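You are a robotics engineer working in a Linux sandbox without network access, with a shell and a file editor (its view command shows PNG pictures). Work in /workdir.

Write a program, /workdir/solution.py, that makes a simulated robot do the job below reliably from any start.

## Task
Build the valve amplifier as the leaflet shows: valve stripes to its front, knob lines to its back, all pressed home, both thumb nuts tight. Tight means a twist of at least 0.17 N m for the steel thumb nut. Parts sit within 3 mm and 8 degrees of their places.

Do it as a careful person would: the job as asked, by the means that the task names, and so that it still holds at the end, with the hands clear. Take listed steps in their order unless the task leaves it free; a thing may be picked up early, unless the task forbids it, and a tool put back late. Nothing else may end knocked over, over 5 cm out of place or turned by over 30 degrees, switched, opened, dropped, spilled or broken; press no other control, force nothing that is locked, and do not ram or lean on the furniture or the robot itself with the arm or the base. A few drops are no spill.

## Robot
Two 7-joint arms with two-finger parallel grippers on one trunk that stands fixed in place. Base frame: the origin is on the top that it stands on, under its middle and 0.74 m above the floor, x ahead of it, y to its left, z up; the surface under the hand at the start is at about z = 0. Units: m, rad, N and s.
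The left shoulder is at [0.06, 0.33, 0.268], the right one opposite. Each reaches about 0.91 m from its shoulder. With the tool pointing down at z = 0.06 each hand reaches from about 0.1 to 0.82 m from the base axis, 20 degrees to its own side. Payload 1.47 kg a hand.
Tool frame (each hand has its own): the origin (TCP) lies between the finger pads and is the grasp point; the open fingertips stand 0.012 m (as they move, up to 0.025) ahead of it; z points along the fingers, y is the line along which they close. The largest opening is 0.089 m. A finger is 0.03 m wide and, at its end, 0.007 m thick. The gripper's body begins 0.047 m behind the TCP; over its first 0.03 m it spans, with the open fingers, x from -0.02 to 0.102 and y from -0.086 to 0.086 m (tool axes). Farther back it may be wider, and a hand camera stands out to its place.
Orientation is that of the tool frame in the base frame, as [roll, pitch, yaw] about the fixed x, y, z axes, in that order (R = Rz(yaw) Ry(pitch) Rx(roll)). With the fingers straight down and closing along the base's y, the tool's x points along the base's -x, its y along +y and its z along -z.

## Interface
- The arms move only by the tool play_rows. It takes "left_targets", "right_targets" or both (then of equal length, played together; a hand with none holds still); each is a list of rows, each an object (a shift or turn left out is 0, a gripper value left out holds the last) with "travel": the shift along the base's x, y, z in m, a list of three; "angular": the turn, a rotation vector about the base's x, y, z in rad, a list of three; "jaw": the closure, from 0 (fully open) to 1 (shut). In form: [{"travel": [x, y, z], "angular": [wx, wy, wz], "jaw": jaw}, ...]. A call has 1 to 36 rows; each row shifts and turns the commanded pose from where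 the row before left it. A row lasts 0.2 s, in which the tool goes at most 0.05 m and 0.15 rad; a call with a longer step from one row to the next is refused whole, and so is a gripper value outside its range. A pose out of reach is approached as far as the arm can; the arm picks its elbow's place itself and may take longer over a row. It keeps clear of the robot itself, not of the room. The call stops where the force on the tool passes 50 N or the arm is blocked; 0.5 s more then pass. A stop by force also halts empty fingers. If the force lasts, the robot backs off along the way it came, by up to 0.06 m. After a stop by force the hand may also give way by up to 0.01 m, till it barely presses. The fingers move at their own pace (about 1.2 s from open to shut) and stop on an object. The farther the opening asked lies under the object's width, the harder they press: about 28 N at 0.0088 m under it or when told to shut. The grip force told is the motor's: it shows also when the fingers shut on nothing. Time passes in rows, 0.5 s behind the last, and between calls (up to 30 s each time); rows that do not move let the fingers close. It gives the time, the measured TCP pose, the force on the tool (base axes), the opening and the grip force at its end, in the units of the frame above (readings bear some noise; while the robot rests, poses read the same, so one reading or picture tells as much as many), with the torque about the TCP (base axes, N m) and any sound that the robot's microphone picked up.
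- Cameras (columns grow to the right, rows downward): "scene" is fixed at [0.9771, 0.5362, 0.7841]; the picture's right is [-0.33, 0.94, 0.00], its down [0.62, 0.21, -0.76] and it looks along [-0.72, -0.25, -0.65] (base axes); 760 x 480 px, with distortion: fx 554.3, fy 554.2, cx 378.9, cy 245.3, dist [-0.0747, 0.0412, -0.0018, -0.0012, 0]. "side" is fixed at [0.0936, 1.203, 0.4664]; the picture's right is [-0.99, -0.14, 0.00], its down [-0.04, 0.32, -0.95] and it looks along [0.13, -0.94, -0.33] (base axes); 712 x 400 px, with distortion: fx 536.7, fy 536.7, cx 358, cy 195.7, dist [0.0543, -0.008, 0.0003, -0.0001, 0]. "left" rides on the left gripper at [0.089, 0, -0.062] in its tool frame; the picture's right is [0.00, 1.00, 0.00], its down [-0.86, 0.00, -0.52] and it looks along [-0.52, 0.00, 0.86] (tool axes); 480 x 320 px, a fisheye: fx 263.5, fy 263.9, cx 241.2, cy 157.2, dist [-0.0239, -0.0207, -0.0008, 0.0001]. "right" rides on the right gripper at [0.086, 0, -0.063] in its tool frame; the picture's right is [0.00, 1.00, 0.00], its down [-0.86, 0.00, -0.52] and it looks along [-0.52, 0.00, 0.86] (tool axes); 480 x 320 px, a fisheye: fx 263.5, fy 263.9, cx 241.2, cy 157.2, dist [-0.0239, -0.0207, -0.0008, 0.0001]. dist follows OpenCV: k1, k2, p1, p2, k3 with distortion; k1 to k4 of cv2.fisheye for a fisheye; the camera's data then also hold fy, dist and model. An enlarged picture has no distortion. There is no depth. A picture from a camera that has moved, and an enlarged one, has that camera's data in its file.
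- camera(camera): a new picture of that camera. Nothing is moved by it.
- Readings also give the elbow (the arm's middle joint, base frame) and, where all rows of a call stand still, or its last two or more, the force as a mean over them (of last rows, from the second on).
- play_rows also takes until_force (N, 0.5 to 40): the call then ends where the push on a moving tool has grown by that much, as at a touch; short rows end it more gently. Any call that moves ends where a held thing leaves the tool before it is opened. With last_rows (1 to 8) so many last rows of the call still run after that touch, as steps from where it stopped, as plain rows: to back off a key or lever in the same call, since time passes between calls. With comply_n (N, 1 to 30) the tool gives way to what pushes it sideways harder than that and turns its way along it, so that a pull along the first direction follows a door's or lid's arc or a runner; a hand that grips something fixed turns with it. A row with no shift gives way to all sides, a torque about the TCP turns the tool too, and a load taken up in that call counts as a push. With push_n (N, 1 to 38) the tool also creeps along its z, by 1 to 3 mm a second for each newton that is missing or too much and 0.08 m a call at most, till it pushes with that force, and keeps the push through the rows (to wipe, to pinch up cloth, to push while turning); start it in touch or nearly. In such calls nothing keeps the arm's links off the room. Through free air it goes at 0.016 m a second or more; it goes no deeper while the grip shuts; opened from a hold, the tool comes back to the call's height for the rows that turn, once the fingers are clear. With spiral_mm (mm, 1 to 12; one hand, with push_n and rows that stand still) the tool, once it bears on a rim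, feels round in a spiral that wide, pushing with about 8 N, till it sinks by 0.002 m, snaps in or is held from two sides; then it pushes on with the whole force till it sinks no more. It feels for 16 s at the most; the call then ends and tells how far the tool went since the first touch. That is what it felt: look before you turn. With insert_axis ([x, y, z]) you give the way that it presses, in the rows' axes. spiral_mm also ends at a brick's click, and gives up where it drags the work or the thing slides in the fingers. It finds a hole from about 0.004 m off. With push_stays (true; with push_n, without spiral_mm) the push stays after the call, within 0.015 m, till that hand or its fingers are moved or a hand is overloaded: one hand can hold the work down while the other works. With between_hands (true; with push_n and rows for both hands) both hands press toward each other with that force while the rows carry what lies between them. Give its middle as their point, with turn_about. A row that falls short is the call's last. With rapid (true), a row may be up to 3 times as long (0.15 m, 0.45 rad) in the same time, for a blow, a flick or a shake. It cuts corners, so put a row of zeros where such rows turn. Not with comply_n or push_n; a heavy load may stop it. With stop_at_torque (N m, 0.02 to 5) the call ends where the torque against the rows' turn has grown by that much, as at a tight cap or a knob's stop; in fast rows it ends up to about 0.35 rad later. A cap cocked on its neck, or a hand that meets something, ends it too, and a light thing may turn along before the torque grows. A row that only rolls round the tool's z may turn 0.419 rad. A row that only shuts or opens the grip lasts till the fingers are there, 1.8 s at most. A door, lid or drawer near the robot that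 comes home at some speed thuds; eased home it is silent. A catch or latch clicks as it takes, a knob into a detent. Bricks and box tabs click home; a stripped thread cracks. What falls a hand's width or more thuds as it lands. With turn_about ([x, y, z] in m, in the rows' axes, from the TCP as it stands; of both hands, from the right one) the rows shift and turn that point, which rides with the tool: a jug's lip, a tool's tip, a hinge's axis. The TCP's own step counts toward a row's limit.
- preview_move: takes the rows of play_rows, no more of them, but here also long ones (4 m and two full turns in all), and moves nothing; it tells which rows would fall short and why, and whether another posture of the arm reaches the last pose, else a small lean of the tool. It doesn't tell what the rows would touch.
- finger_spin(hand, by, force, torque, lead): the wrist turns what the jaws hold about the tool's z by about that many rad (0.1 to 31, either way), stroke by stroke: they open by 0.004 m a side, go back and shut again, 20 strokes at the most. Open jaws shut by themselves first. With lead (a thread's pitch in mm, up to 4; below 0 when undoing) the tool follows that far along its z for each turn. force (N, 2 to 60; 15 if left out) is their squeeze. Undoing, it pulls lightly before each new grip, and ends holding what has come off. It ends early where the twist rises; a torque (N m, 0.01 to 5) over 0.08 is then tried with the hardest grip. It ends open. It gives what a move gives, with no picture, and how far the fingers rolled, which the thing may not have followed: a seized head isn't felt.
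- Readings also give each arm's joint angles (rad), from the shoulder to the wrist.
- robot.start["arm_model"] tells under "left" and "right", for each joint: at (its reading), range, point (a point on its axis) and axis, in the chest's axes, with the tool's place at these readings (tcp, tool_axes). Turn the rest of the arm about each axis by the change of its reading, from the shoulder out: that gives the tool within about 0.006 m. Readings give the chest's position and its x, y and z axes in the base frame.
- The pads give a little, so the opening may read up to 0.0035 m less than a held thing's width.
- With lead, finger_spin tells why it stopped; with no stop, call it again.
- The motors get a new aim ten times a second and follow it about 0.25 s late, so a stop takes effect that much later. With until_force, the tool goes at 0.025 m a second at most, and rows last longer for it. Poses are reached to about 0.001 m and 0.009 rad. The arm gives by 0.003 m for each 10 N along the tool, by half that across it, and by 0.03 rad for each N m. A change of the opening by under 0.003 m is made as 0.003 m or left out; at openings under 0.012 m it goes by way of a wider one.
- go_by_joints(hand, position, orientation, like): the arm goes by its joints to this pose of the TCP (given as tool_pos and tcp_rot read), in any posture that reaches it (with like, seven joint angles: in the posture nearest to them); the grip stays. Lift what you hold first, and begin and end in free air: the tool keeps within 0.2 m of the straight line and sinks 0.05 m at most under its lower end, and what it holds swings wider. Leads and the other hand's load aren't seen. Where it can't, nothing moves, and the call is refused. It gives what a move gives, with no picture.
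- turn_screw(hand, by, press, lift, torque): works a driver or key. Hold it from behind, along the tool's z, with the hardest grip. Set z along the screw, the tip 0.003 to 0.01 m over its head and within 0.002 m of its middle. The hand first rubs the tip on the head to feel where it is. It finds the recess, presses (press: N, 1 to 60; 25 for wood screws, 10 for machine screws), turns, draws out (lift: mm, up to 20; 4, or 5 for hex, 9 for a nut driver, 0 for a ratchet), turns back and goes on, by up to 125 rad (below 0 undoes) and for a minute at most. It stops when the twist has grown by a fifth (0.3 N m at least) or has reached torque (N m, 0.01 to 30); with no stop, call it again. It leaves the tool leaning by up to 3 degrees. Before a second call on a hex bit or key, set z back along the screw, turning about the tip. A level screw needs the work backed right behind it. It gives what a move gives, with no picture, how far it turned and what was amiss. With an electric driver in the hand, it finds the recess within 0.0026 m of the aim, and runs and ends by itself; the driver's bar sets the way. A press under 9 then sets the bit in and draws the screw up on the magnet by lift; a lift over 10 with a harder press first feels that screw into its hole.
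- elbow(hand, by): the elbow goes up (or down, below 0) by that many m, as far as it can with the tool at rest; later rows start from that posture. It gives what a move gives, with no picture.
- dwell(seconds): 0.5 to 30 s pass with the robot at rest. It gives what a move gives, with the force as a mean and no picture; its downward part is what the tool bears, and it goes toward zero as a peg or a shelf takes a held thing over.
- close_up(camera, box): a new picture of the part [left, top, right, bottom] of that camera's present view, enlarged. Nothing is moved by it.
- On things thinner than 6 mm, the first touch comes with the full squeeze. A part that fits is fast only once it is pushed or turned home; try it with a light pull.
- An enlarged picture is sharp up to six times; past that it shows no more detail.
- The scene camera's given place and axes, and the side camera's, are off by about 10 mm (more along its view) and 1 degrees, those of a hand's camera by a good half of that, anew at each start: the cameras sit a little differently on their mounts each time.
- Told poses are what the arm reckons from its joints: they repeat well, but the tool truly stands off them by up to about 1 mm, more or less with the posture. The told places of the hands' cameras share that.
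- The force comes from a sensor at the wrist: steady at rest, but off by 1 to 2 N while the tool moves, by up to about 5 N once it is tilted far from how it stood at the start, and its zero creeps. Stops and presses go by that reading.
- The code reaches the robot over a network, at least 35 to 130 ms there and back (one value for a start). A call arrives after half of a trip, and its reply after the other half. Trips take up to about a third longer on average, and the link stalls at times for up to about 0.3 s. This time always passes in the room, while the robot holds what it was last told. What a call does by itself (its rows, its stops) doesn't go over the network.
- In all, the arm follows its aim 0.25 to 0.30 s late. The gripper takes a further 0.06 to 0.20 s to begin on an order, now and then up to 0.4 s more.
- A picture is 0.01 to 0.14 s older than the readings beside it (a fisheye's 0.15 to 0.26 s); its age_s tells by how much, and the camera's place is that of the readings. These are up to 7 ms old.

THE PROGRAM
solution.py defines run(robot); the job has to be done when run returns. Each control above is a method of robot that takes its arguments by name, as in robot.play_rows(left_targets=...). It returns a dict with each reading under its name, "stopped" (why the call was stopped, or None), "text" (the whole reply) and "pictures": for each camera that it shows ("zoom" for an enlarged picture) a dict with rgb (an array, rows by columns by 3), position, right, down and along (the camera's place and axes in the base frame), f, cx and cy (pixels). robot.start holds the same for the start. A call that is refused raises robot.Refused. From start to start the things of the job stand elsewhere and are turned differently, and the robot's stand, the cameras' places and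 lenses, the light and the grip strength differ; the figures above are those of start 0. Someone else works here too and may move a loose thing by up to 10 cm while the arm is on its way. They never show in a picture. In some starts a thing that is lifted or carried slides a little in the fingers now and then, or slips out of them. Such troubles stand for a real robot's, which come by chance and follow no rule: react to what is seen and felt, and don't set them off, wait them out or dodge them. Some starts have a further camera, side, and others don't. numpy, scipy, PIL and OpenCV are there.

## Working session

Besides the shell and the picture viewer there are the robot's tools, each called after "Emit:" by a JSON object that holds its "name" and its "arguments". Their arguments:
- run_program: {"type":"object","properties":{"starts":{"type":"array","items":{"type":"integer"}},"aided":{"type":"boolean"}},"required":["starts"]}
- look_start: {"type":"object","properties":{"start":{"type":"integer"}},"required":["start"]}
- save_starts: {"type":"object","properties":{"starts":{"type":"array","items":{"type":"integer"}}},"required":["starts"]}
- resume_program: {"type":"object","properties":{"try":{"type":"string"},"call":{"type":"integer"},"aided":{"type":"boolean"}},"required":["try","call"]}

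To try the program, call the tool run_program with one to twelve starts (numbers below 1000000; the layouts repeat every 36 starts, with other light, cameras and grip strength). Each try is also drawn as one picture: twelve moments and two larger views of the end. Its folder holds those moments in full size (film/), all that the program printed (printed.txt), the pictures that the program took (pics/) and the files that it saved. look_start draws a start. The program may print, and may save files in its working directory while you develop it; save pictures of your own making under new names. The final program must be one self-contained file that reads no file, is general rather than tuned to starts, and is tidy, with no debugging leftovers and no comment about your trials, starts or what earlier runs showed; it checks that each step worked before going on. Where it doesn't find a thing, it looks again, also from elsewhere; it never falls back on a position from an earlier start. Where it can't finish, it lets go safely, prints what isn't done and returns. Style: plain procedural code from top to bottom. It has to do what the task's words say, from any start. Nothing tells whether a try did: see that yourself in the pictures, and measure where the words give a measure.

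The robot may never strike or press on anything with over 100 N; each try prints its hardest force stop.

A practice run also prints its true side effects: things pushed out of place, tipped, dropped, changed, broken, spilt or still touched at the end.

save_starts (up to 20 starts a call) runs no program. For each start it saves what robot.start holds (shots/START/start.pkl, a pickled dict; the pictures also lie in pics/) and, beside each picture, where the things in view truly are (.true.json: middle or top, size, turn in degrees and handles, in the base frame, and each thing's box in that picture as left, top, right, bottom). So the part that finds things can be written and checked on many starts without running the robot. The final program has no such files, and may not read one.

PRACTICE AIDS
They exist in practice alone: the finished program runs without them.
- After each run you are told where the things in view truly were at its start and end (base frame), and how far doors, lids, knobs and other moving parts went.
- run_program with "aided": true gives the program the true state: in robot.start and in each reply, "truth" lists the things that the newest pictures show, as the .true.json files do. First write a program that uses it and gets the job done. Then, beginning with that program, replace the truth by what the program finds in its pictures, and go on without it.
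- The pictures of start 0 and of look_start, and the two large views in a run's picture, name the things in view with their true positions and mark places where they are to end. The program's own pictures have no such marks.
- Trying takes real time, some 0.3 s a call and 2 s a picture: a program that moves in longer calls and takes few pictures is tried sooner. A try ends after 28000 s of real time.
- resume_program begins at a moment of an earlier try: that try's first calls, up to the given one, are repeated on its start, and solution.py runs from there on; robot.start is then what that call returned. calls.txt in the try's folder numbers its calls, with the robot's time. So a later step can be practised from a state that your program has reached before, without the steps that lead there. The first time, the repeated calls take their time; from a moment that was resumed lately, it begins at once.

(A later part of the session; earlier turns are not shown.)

```bash
cd /workdir && ls && wc -l src/*.py && cat build.sh && cat src/a_core.py
```

```text
ba.py
base.py
build.sh
data.py
ed.py
ev.py
feat.py
l1.py
l10.py
l11.py
l12.py
l13.py
l14.py
l15.py
l16.py
l2.py
l3.py
l4.py
l5.py
l6.py
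l7.py
l8.py
l9.py
learn.py
m1.py
m2.py
m3.py
m4.py
m5.py
m6.py
m6r.py
m7.py
mock.py
mont.py
off.py
old
p.sh
pics
prep.py
runs
shots
solution.py
src
start0
t1.py
tab.py
trims.pkl
v
   577 src/a_core.py
   159 src/aided.py
   320 src/b_vision.py
   113 src/c_shapes.py
   326 src/d_find.py
    73 src/dev.py
   544 src/e_work.py
    58 src/models.py
    42 src/probe1.py
  2212 total
#!/bin/sh
cd /workdir; cat src/a_core.py src/b_vision.py src/c_shapes.py src/d_find.py src/e_work.py "$@" > solution.py
"""Builds the valve amplifier in the leaflet's order, guided by the hand cameras and by touch."""
from itertools import product
from types import SimpleNamespace

import cv2
import numpy as np
from scipy.optimize import least_squares
from scipy.spatial.distance import cdist
from scipy.spatial.transform import Rotation

HANDS = ("left", "right")
UP = np.array([0.0, 0.0, 1.0])
OPEN = 0.0889
HIGH = 0.32  # a hand at this height is over everything
WRIST = 0.247  # from the TCP back to the wrist
PAD = 0.018  # from the TCP on to where the pads bear on a part

# The chassis frame lies on the table under the middle socket, x along the sockets, y to the back.
# A part's frame lies in the middle of its foot, z along its axis, and ends parallel to the chassis.
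DECK = 0.052
SOCKET_TOP = 0.065
SOCKETS = (-0.104, -0.052, 0.0, 0.052, 0.104)
FRONT_ROW = -0.062
DIALS = (-0.105, -0.052, 0.001)
PILOT = 0.078
POSTS = (-0.145, 0.145)
GUARD_TOP = 0.1575
POST_TOP = 0.169
TRANSFORMERS = (((-0.107, 0.046, DECK), (-0.033, 0.095, 0.105)), ((0.024, 0.046, DECK), (0.112, 0.095, 0.105)))
BOARD = 0.009
LEAFLET_SLOPE = 1.1

# height, radius: outer size; width: between the fingers; grip: the TCP's height over the foot;
# entry: how far over its seat the part first meets the chassis.
PARTS = {
    "knob": dict(height=0.018, radius=0.0135, width=0.0215, grip=0.029, entry=0.012),
    "cap": dict(height=0.018, radius=0.0105, width=0.0207, grip=0.0275, entry=0.010),
    "short": dict(height=0.074, radius=0.016, width=0.0281, grip=0.068, entry=0.013),
    "tall": dict(height=0.090, radius=0.016, width=0.0293, grip=0.078, entry=0.013),
    "fat": dict(height=0.096, radius=0.019, width=0.037, grip=0.078, entry=0.013),
    "shield": dict(height=0.066, radius=0.0195, width=0.0384, grip=0.054, entry=0.076),
    "guard": dict(height=0.012, radius=0.022, width=0.0441, grip=0.019, entry=0.015),
    "nut": dict(height=0.017, radius=0.0125, width=0.0246, grip=0.029, entry=0.006),
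}
VALVES = ("short", "tall", "fat")
MARKED = VALVES + ("knob",)
SNAPPING = MARKED + ("cap",)

STEPS = (
    ("GAIN knob", "knob", (DIALS[0], FRONT_ROW, 0.055)),
    ("TONE knob", "knob", (DIALS[1], FRONT_ROW, 0.055)),
    ("VOLUME knob", "knob", (DIALS[2], FRONT_ROW, 0.055)),
    ("lamp cap", "cap", (PILOT, FRONT_ROW, 0.055)),
    ("first short valve", "short", (SOCKETS[0], 0.0, 0.053)),
    ("second short valve", "short", (SOCKETS[1], 0.0, 0.053)),
    ("first shield", "shield", (SOCKETS[0], 0.0, DECK)),
    ("second shield", "shield", (SOCKETS[1], 0.0, DECK)),
    ("first tall valve", "tall", (SOCKETS[2], 0.0, 0.053)),
    ("second tall valve", "tall", (SOCKETS[3], 0.0, 0.053)),
    ("fat valve", "fat", (SOCKETS[4], 0.0, 0.053)),
    ("valve guard", "guard", (0.0, 0.0, 0.155)),
    ("left thumb nut", "nut", (POSTS[0], 0.0, 0.164)),
    ("right thumb nut", "nut", (POSTS[1], 0.0, 0.164)),
)

S = SimpleNamespace()


class Setback(Exception):
    """A step did not go as planned and has to be begun again."""


# ---------------------------------------------------------------- geometry

def wrap(angle):
    return (angle + np.pi) % (2 * np.pi) - np.pi


def turn(vector):
    return Rotation.from_rotvec(vector).as_matrix()


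def unit(v):
    return v / (np.linalg.norm(v, axis=-1, keepdims=True) + 1e-12)


def heading(v):
    return np.arctan2(v[1], v[0])


def compass(angle):
    return np.array([np.cos(angle), np.sin(angle), 0.0])


def orient(psi, lean=0.0):
    """Tool axes with the fingers down and the camera toward psi; a lean above 0 lifts the camera."""
    return turn(UP * psi) @ np.diag([1.0, -1.0, -1.0]) @ turn([0.0, lean, 0.0])


def thing(kind, p, R, **more):
    return dict(kind=kind, p=np.array(p, float), R=np.array(R, float), **more)


def place_of(frame, local):
    return frame["p"] + np.asarray(local) @ frame["R"].T


def local(frame, points):
    return (points - frame["p"]) @ frame["R"]


def middle(part):
    return place_of(part, UP * PARTS[part["kind"]]["height"] / 2) if part["kind"] in PARTS else part["p"]


def apart(a, b):
    return np.linalg.norm((a - b)[..., :2], axis=-1)


# ---------------------------------------------------------------- the arms

def begin(robot):
    S.robot, S.now = robot, robot.start
    S.arms = robot.start["arm_model"]
    S.chest = np.array(robot.start["chest position"])
    S.shoulder = {h: S.chest + S.arms[h]["point"][0] for h in HANDS}
    S.aim = {h: tool(h) for h in HANDS}
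    S.lens, S.mount, S.trim = {}, {}, {}
    for hand in HANDS:
        picture = robot.start["pictures"][hand]
        p, R = tool(hand)
        S.lens[hand] = picture
        S.mount[hand] = ((picture["position"] - p) @ R, R.T @ axes_of(picture))
        S.trim[hand] = np.zeros(6)
    S.calibrated, S.parked = [], set()
    S.chassis = S.leaflet = None
    S.loose, S.fitted, S.vacated, S.failed_grips = [], [], [], []
    S.held = {h: None for h in HANDS}
    S.first_views, S.last_seen = {}, {}
    S.snapped = False


def act(control, **arguments):
    try:
        reply = getattr(S.robot, control)(**arguments)
    except S.robot.Refused as refusal:
        raise Setback(f"{control} was refused: {refusal}")
    if "left_tool_pos" in reply:
        S.now = reply
    S.snapped |= any(line.startswith("heard") and "snap" in line for line in reply["text"].split("\n"))
    return reply


def tool(hand):
    return (np.array(S.now[hand + "_tool_pos"]),
            Rotation.from_euler("xyz", S.now[hand + "_tcp_rot"]).as_matrix())


def opening(hand):
    return S.now[hand + "_gripper_width"]


def upward_force(hand):
    return S.now[hand + "_wrist_force"][2]


def carried(hand):
    """The hand's load, in the base frame."""
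    p, R = tool(hand)
    load = S.held[hand]
    return thing(load["kind"], p + R @ load["p"], R @ load["R"])


def side(hand):
    return 1.0 if hand == "left" else -1.0


def other(hand):
    return HANDS[1 - HANDS.index(hand)]


def bearing(hand, p):
    return heading(p - S.shoulder[hand])


def wrist_turn(hand, p, psi):
    return wrap(psi - bearing(hand, p))


def attitude(hand):
    """The present heading, counted on as the wrist is wound, and the present lean."""
    p, R = S.aim[hand]
    psi = heading(R[:, 1]) + np.pi / 2
    lean = np.arctan2(R[:, 2] @ compass(psi), -R[2, 2])
    wound = bearing(hand, p) + side(hand) * S.now[hand + "_joint angles"][6] * (not is_tilted(lean))
    return wound + wrap(psi - wound), lean


def is_tilted(lean):
    return not -0.3 < lean < 0.5


def forward(hand, q):
    """The TCP, the tool's axes, the Jacobian and the joints' places at these joint angles."""
    arm = S.arms[hand]
    R, shift, axes, points = np.eye(3), S.chest, [], []
    for axis, point, change in zip(np.array(arm["axis"]), np.array(arm["point"]), q - arm["at"]):
        axes.append(R @ axis)
        points.append(R @ point + shift)
        joint = turn(axis * change)
        shift, R = shift + R @ (point - joint @ point), R @ joint
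    p = R @ arm["tcp"] + shift
    jacobian = np.vstack([np.cross(axes, p - points).T, np.transpose(axes)])
    return p, R @ np.array(arm["tool_axes"]).T, jacobian, np.array(points)


def posture(hand, p, psi, lean):
    """Joint angles for a pose with the elbow up, and whether they reach it."""
    q = np.array([-side(hand) * bearing(hand, p), 0, 0, 1.5, 0, 1.5, side(hand) * wrist_turn(hand, p, psi)])
    low, high = np.array(S.arms[hand]["range"]).T
    goal = orient(psi, lean)
    for _ in range(40):
        at, R, jacobian, _ = forward(hand, q)
        miss = np.r_[p - at, Rotation.from_matrix(goal @ R.T).as_rotvec()]
        if np.linalg.norm(miss) < 1e-3:
            return q, True
        jacobian[:, 2] *= 0.2
        step = jacobian.T @ np.linalg.solve(jacobian @ jacobian.T + 1e-4 * np.eye(6), miss) * [1, 1, 0.2, 1, 1, 1, 1]
        q = np.clip(q + step * min(1.0, 0.4 / abs(step).max()), low + 0.05, high - 0.05)
    return q, False


def play(hand, rows, **options):
    """Plays rows and keeps track of the commanded pose."""
    p, R = S.aim[hand]
    for row in rows:
        p, R = p + row.get("travel", 0.0), turn(row.get("angular", np.zeros(3))) @ R
    reply = act("play_rows", **{hand + "_targets": rows}, **options)
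    at, axes = tool(hand)
    astray = np.linalg.norm(at - p) > 0.0025 or Rotation.from_matrix(axes @ R.T).magnitude() > 0.02
    S.aim[hand] = (at, axes) if reply["stopped"] or astray or "push_n" in options else (p, R)
    return reply


def closure(width):
    return float(np.clip(1 - width / OPEN, 0, 1))


def set_fingers(hand, width):
    return play(hand, [{"jaw": closure(width)}])


def rest(hand, rows=2):
    return play(hand, [{}] * rows)


def poses_between(hand, start, goals, pace):
    """Poses, one a row, from start through the goals (p, psi, lean), easing in and out of each leg."""
    p0, psi0, lean0 = start
    poses = []
    for p, psi, lean in goals:
        psi = bearing(hand, p) + wrist_turn(hand, p, psi)
        span = max(np.linalg.norm(p - p0) / pace, np.hypot(psi - psi0, lean - lean0) / 0.14)
        count = int(np.ceil(span + min(span, 1.0)))
        steps = np.minimum(np.minimum(np.arange(count) + 1, count - np.arange(count)), 2)
        for s in np.cumsum(steps) / max(steps.sum(), 1):
            poses.append((p0 + s * (p - p0), psi0 + s * (psi - psi0), lean0 + s * (lean - lean0)))
        p0, psi0, lean0 = p, psi, lean
    return poses


def rows_through(hand, poses):
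    p0, R0 = S.aim[hand]
    rows = []
    for p, psi, lean in poses:
        R = orient(psi, lean)
        angular = Rotation.from_matrix(R @ R0.T).as_rotvec()
        parts = int(max(np.linalg.norm(p - p0) / 0.0499, np.linalg.norm(angular) / 0.1499)) + 1
        rows += [{"travel": ((p - p0) / parts).tolist(), "angular": (angular / parts).tolist()}] * parts
        p0, R0 = p, R
    return rows


def move(hand, goals, pace=0.045, width=None, settle=True):
    """Moves along straight legs and makes sure of the arrival."""
    S.parked.discard(hand)
    p, psi, lean = goals[-1]
    for _ in range(2):
        rows = rows_through(hand, poses_between(hand, (S.aim[hand][0], *attitude(hand)), goals, pace))
        rows += [{}] * (2 if settle or not rows else 0)
        if width is not None:
            rows[0] = dict(rows[0], jaw=closure(width))
        for first in range(0, len(rows), 36):
            reply = play(hand, rows[first:first + 36])
            if reply["stopped"] or "out of reach" in reply["text"]:
                raise Setback(f"the {hand} hand could not go on: {reply['stopped'] or 'out of reach'}")
        at, R = tool(hand)
        if np.linalg.norm(at - p) < 0.003 and Rotation.from_matrix(R @ orient(psi, lean).T).magnitude() < 0.03:
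            return
        goals = goals[-1:]
    raise Setback(f"the {hand} hand fell short")


def rise(hand, height, pace=0.045):
    gap = height - S.aim[hand][0][2]
    if gap > 0.001:
        count = min(int(gap / pace) + 1, 36)
        if play(hand, [{"travel": [0.0, 0.0, float(gap / count)]}] * count)["stopped"]:
            raise Setback(f"the {hand} hand could not rise: {S.now['stopped']}")


def feel_along(hand, shift, force=3.0, step=0.002):
    """Moves until it touches something; tells whether it did."""
    count = int(np.clip(np.ceil(np.linalg.norm(shift) / step), 1, 36))
    return bool(play(hand, [{"travel": (shift / count).tolist()}] * count, until_force=force)["stopped"])


def swing(hand, p, psi, lean=0.0):
    """Goes high above the table by the joints, which also sets the elbow upright."""
    rise(hand, HIGH - 0.02)
    act("go_by_joints", hand=hand, position=[float(v) for v in p], like=posture(hand, p, psi, lean)[0].tolist(),
        orientation=Rotation.from_matrix(orient(psi, lean)).as_euler("xyz").tolist())
    S.aim[hand] = tool(hand)
    S.parked.discard(hand)


def park(hand):
    if hand not in S.parked:
        azimuth = side(hand) * 1.45
        swing(hand, S.shoulder[hand] + 0.4 * compass(azimuth) + 0.06 * UP, azimuth)
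        S.parked.add(hand)


def take_turn(hand):
    """Only one arm is over the work at a time."""
    park(other(hand))


# ---------------------------------------------------------------- keeping clear

def hand_boxes(width):
    """The gripper as boxes (low and high corners) in the tool frame, for y above 0."""
    tip = fingertip(width)
    w = width / 2
    knuckle = np.interp(width, [0, 0.029, 0.049, OPEN], [0.050, 0.065, 0.073, 0.086])
    return np.array([
        [[-0.016, w, tip - 0.040], [0.016, w + 0.007, tip]],
        [[-0.009, w, tip - 0.045], [0.009, w + 0.014, tip - 0.009]],
        [[-0.015, w, tip - 0.065], [0.015, w + 0.021, tip - 0.040]],
        [[-0.009, 0, tip - 0.090], [0.009, (w + 0.021 + knuckle) / 2, tip - 0.050]],
        [[-0.009, 0, tip - 0.110], [0.009, knuckle, tip - 0.058]],
        [[-0.026, 0, -0.100], [0.028, 0.052, -0.042]],
        [[-0.038, 0, -0.200], [0.038, 0.054, -0.090]],
        [[-0.055, 0, -0.300], [0.055, 0.060, -0.160]],
        [[-0.056, 0, -0.125], [0.000, 0.018, -0.075]],
        [[0.070, 0, -0.105], [0.110, 0.016, -0.060]],
        [[0.030, 0, -0.125], [0.090, 0.008, -0.085]]])


def finger_boxes(width):
    boxes = hand_boxes(width)[:4]
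    return np.vstack([boxes, np.sort(boxes * [1, -1, 1], axis=1)])


def fingertip(width):
    return np.interp(width, [0, 0.03, 0.05, 0.07, OPEN], [0.025, 0.0245, 0.0225, 0.0185, 0.012])


def block(low, high, step=0.006):
    """Points on the top and sides of a box."""
    axes = [np.linspace(a, b, int((b - a) / step) + 2) for a, b in zip(low, high)]
    points = np.stack(np.meshgrid(*axes), -1).reshape(-1, 3)
    return points[(points == high).any(1) | (points[:, :2] == low[:2]).any(1)]


def column(x, y, radius, low, high, step=0.006):
    """Points on an upright cylinder."""
    around = np.linspace(0, 2 * np.pi, max(8, int(7 * radius / step)), endpoint=False)
    rings = [(radius, z) for z in np.linspace(low, high, int((high - low) / step) + 2)]
    rings += [(r, z) for r in np.arange(0, radius, 1.5 * step) for z in (low, high)]
    return np.vstack([np.c_[x + r * np.cos(around), y + r * np.sin(around), around * 0 + z] for r, z in rings])


def build_hulls():
    hulls = {kind: column(0, 0, part["radius"], 0, part["height"]) for kind, part in PARTS.items()}
    hulls["guard"] = np.vstack([block([-0.16, -0.022, 0], [0.16, 0.022, 0.003]),
                                block([-0.125, -0.022, 0], [0.125, 0.022, 0.012])])
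    hulls["chassis"] = np.vstack(
        [block([-0.16, -0.095, 0], [0.16, 0.095, DECK], 0.008),
         column(0.13, FRONT_ROW, 0.012, DECK, 0.078), column(PILOT, FRONT_ROW, 0.005, DECK, 0.065)]
        + [block(*box) for box in TRANSFORMERS]
        + [column(x, 0, 0.017, DECK, SOCKET_TOP) for x in SOCKETS]
        + [column(x, FRONT_ROW, 0.003, DECK, 0.066) for x in DIALS]
        + [column(x, 0, 0.006, DECK, 0.155, 0.004) for x in POSTS]
        + [column(x, 0, 0.003, 0.155, POST_TOP, 0.004) for x in POSTS])
    hulls["leaflet"] = block([-0.21, 0, -0.001], [0.21, 0.297, 0], 0.01)
    hulls["shoulder"] = np.vstack([column(0, 0, 0.062, 0, 0.17, 0.01), column(0, 0, 0.07, 0.17, 0.34, 0.01)])
    return hulls


HULLS = build_hulls()
BOXES = {kind: np.array([[HULLS[kind].min(0), HULLS[kind].max(0)]]) * [0.9, 0.9, 1] for kind in PARTS}
BOXES["guard"] = np.array([[[-0.16, -0.022, 0], [0.16, 0.022, 0.002]]])
BOXES["leaflet"] = np.array([[[-0.21, 0, -0.17], [0.21, 0.297, -0.003]]])
BOXES["chassis"] = np.array([[[-0.159, -0.094, 0], [0.159, 0.094, 0.049]]] + [list(box) for box in TRANSFORMERS]
                            + [[[x - 0.006, -0.006, DECK], [x + 0.006, 0.006, 0.154]] for x in POSTS])


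def known_things():
    return [t for t in (S.chassis, S.leaflet) if t] + S.loose + [seated(kind, seat) for _, kind, seat in S.fitted]


def obstacles(but=None):
    """Points on everything known to stand on the table."""
    clouds = [place_of(t, HULLS[t["kind"]]) for t in known_things() if t is not but]
    posts = [HULLS["shoulder"] + np.r_[p[:2], 0] for p in (*S.shoulder.values(), S.chest)]
    return np.vstack(clouds + posts).astype(np.float32)


def seated(kind, seat):
    return thing(kind, place_of(S.chassis, seat), S.chassis["R"])


def clearance(cloud, p, psi, lean, width, load=None):
    """The least gap between the cloud and the hand with its load; 0.03 m counts as plenty."""
    R = orient(psi, lean)
    local = (cloud[apart(cloud, p) < (0.2 if abs(lean) < 0.2 else 0.34)] - p) @ R
    local[:, 1] = abs(local[:, 1])
    boxes = hand_boxes(width)
    if load:
        hull = place_of(load, HULLS[load["kind"]])
        boxes = np.r_[boxes, [[hull.min(0), hull.max(0)]]]
    local = local[((local > boxes[:, 0].min(0) - 0.03) & (local < boxes[:, 1].max(0) + 0.03)).all(1)]
    boxes[:, 0, 1] = np.where(boxes[:, 0, 1] > 0, boxes[:, 0, 1], -1.0)
    beyond = np.maximum(boxes[:, None, 0] - local, local - boxes[:, None, 1])
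    gaps = np.linalg.norm(np.maximum(beyond, 0), axis=2) + np.minimum(beyond.max(2), 0)
    return gaps.min(initial=0.03)


def travel(hand, p, psi, lean=0.0, width=None, but=None):
    """Goes up, across and down to a pose, no higher than it takes to clear everything."""
    take_turn(hand)
    load = S.held[hand]
    far = apart(S.aim[hand][0], p) > 0.04 or Rotation.from_matrix(S.aim[hand][1] @ orient(psi, lean).T).magnitude() > 0.7
    slumped = load is None and abs(S.now[hand + "_joint angles"][2]) > 0.7
    if hand in S.parked or far and (slumped or is_tilted(lean) or is_tilted(attitude(hand)[1])):
        swing(hand, np.r_[p[:2], max(p[2], HIGH)], psi, lean)
    cloud = obstacles(but)
    here = S.aim[hand][0]
    now = attitude(hand)
    span = max(opening(hand), width or 0)
    over_valves = (0.12 + (PARTS[load["kind"]]["grip"] if load else 0.025)) * (apart(here, p) > 0.04)
    for height in np.arange(min(max(here[2], p[2], over_valves), 0.36), 0.37, 0.015):
        start, end = np.r_[here[:2], max(height, here[2])], np.r_[p[:2], max(height, p[2])]
        if here[2] > p[2] + 0.03 and height < here[2] + 0.001:
            end[2] = max((here[2] + p[2]) / 2, over_valves)
        poses = poses_between(hand, (start, *now), [(end, psi, lean)], 0.015)
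        need = min(0.012, clearance(cloud, start, *now, span, load) - 0.001,
                   clearance(cloud, end, psi, lean, span, load) - 0.001)
        if all(clearance(cloud, *pose, span, load) >= max(need, 0.004) for pose in poses):
            break
    move(hand, [(start, *now), (end, psi, lean), (p, psi, lean)], width=width)


def strain(hand, p, psi, lean):
    """How awkward a nearly upright pose is for an arm: 0 is easy, 1 is at its limit."""
    shoulder = S.shoulder[hand]
    wrist = p - WRIST * orient(psi, lean)[:, 2]
    out = apart(wrist, shoulder)
    farthest = 0.076 + np.sqrt(max(0.652 ** 2 - (wrist[2] + 0.05 - shoulder[2]) ** 2, 0))
    widest_turn = np.interp(apart(p, shoulder), [0.135, 0.16, 0.185, 0.21], [0.55, 1.05, 2.2, 2.9])
    return max(0.0, (out - farthest + 0.1) / 0.08, (0.22 - out) / 0.055,
               (abs(wrist_turn(hand, p, psi)) - widest_turn + 0.5) / 0.5,
               (0.33 - apart(p, S.shoulder[other(hand)])) / 0.08)


def awkwardness(hand, cloud, p, psi, lean, width):
    """A cost for a pose, from the arm's strain and from how near the hand comes to things."""
    effort = strain(hand, p, psi, lean)
    if effort > 1.5:
        return 100.0 + effort
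    gap = clearance(cloud, p, psi, lean, width)
    return 2 * effort ** 2 + 10 * (effort > 1) + 300 * max(0, 0.012 - gap) + 20 * (gap < 0.001)


def tilted_awkwardness(hand, cloud, p, psi, lean, width):
    """The same for a hand at any lean, whose wrist and forearm may come low."""
    gap = clearance(cloud, p, psi, lean, width)
    if gap < 0.001:
        return 100.0
    cost = 300 * max(0, 0.008 - gap)
    low, high = np.array(S.arms[hand]["range"]).T
    for height in (p[2], (p[2] + HIGH) / 2, HIGH):
        q, reached = posture(hand, np.r_[p[:2], height], psi, lean)
        if not reached:
            return 100.0
        joints = forward(hand, q)[3]
        links = np.vstack([np.linspace(joints[3], joints[4], 7)[2:], np.linspace(joints[5], joints[6], 3)])
        room = min(links[:, 2].min() - 0.03, cdist(links, cloud[::7]).min()) - 0.06
        slack = min((q - low).min(), (high - q).min(), abs(q[5]), q[3] - 0.5, apart(p, S.shoulder[other(hand)]))
        cost += 150 * max(0, 0.02 - room) + 8 * max(0, 0.35 - slack)
    return cost


def underside(lean, width):
    """How far the hand's lowest corner is over the TCP."""
    return (hand_boxes(width) * orient(0.0, lean)[2]).min(1).sum(1).min()


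def lowest(part):
    return place_of(part, HULLS[part["kind"]])[:, 2].min()


# ---------------------------------------------------------------- the hand cameras

def axes_of(picture):
    return np.c_[picture["right"], picture["down"], picture["along"]]


def trimmed(p, R, trim):
    return p + R @ trim[:3], R @ turn(trim[3:])


def camera_at(hand, p, R):
    """The hand's camera, as a picture without pixels, with the tool at this pose."""
    offset, axes = S.mount[hand]
    at, axes = trimmed(p + R @ offset, R @ axes, S.trim[hand])
    lens = S.lens[hand]
    return dict(at=at, axes=axes, f=lens["f"], fy=lens["fy"], cx=lens["cx"], cy=lens["cy"], dist=lens["dist"])


def project(view, points):
    d = (points - view["at"].astype(points.dtype)) @ view["axes"].astype(points.dtype)
    if view["dist"] is None:
        scale = 1 / np.maximum(d[..., 2], 1e-3)
    else:
        r = np.hypot(d[..., 0], d[..., 1]) + 1e-9
        t = np.arctan2(r, d[..., 2])
        k = [float(v) for v in view["dist"]]
        tt = np.minimum(t * t, 1.7)
        scale = t * (1 + tt * (k[0] + tt * (k[1] + tt * (k[2] + tt * k[3])))) / r
    return np.stack([view["f"] * scale * d[..., 0] + view["cx"], view["fy"] * scale * d[..., 1] + view["cy"]], -1)


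def snapshot(hand, box=None):
    """A picture of the hand's camera, or of a part of its view."""
    if box is None:
        picture = act("camera", camera=hand)["pictures"][hand]
    else:
        picture = act("close_up", camera=hand, box=[int(v) for v in box])["pictures"]["zoom"]
    told = (np.array(picture["position"]), axes_of(picture))
    at, axes = trimmed(*told, S.trim[hand])
    R = told[1] @ S.mount[hand][1].T
    frame = dict(p=told[0] - R @ S.mount[hand][0], R=R)
    return dict(at=at, axes=axes, told=told, hand=hand, rgb=picture["rgb"], cache={}, tool=frame,
                screens=[(frame, finger_boxes(opening(hand)))], f=float(picture["f"]),
                fy=float(picture.get("fy", picture["f"])), cx=float(picture["cx"]), cy=float(picture["cy"]),
                dist=picture["dist"] if box is None else None)


def zoom(hand, points, margin):
    """An enlarged picture that takes in the points and a margin round them."""
    view = camera_at(hand, *tool(hand))
    points = np.atleast_2d(points)
    uv = project(view, points)
    height, width = S.lens[hand]["rgb"].shape[:2]
    pad = view["f"] * margin / np.linalg.norm(points - view["at"], axis=1).min()
    half = np.clip(np.ptp(uv, axis=0).max() / 2 + pad, 36, height / 2 - 1)
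    centre = np.clip((uv.min(0) + uv.max(0)) / 2, half, [width - half, height - half])
    return snapshot(hand, np.r_[centre - half, centre + half])


def viewpoint(hand, target, psi, lean, distance):
    """Where the TCP has to be for the camera to look at the target."""
    R = orient(psi, lean)
    offset, axes = S.mount[hand]
    return target - R @ (axes[:, 2] * distance + offset)
```

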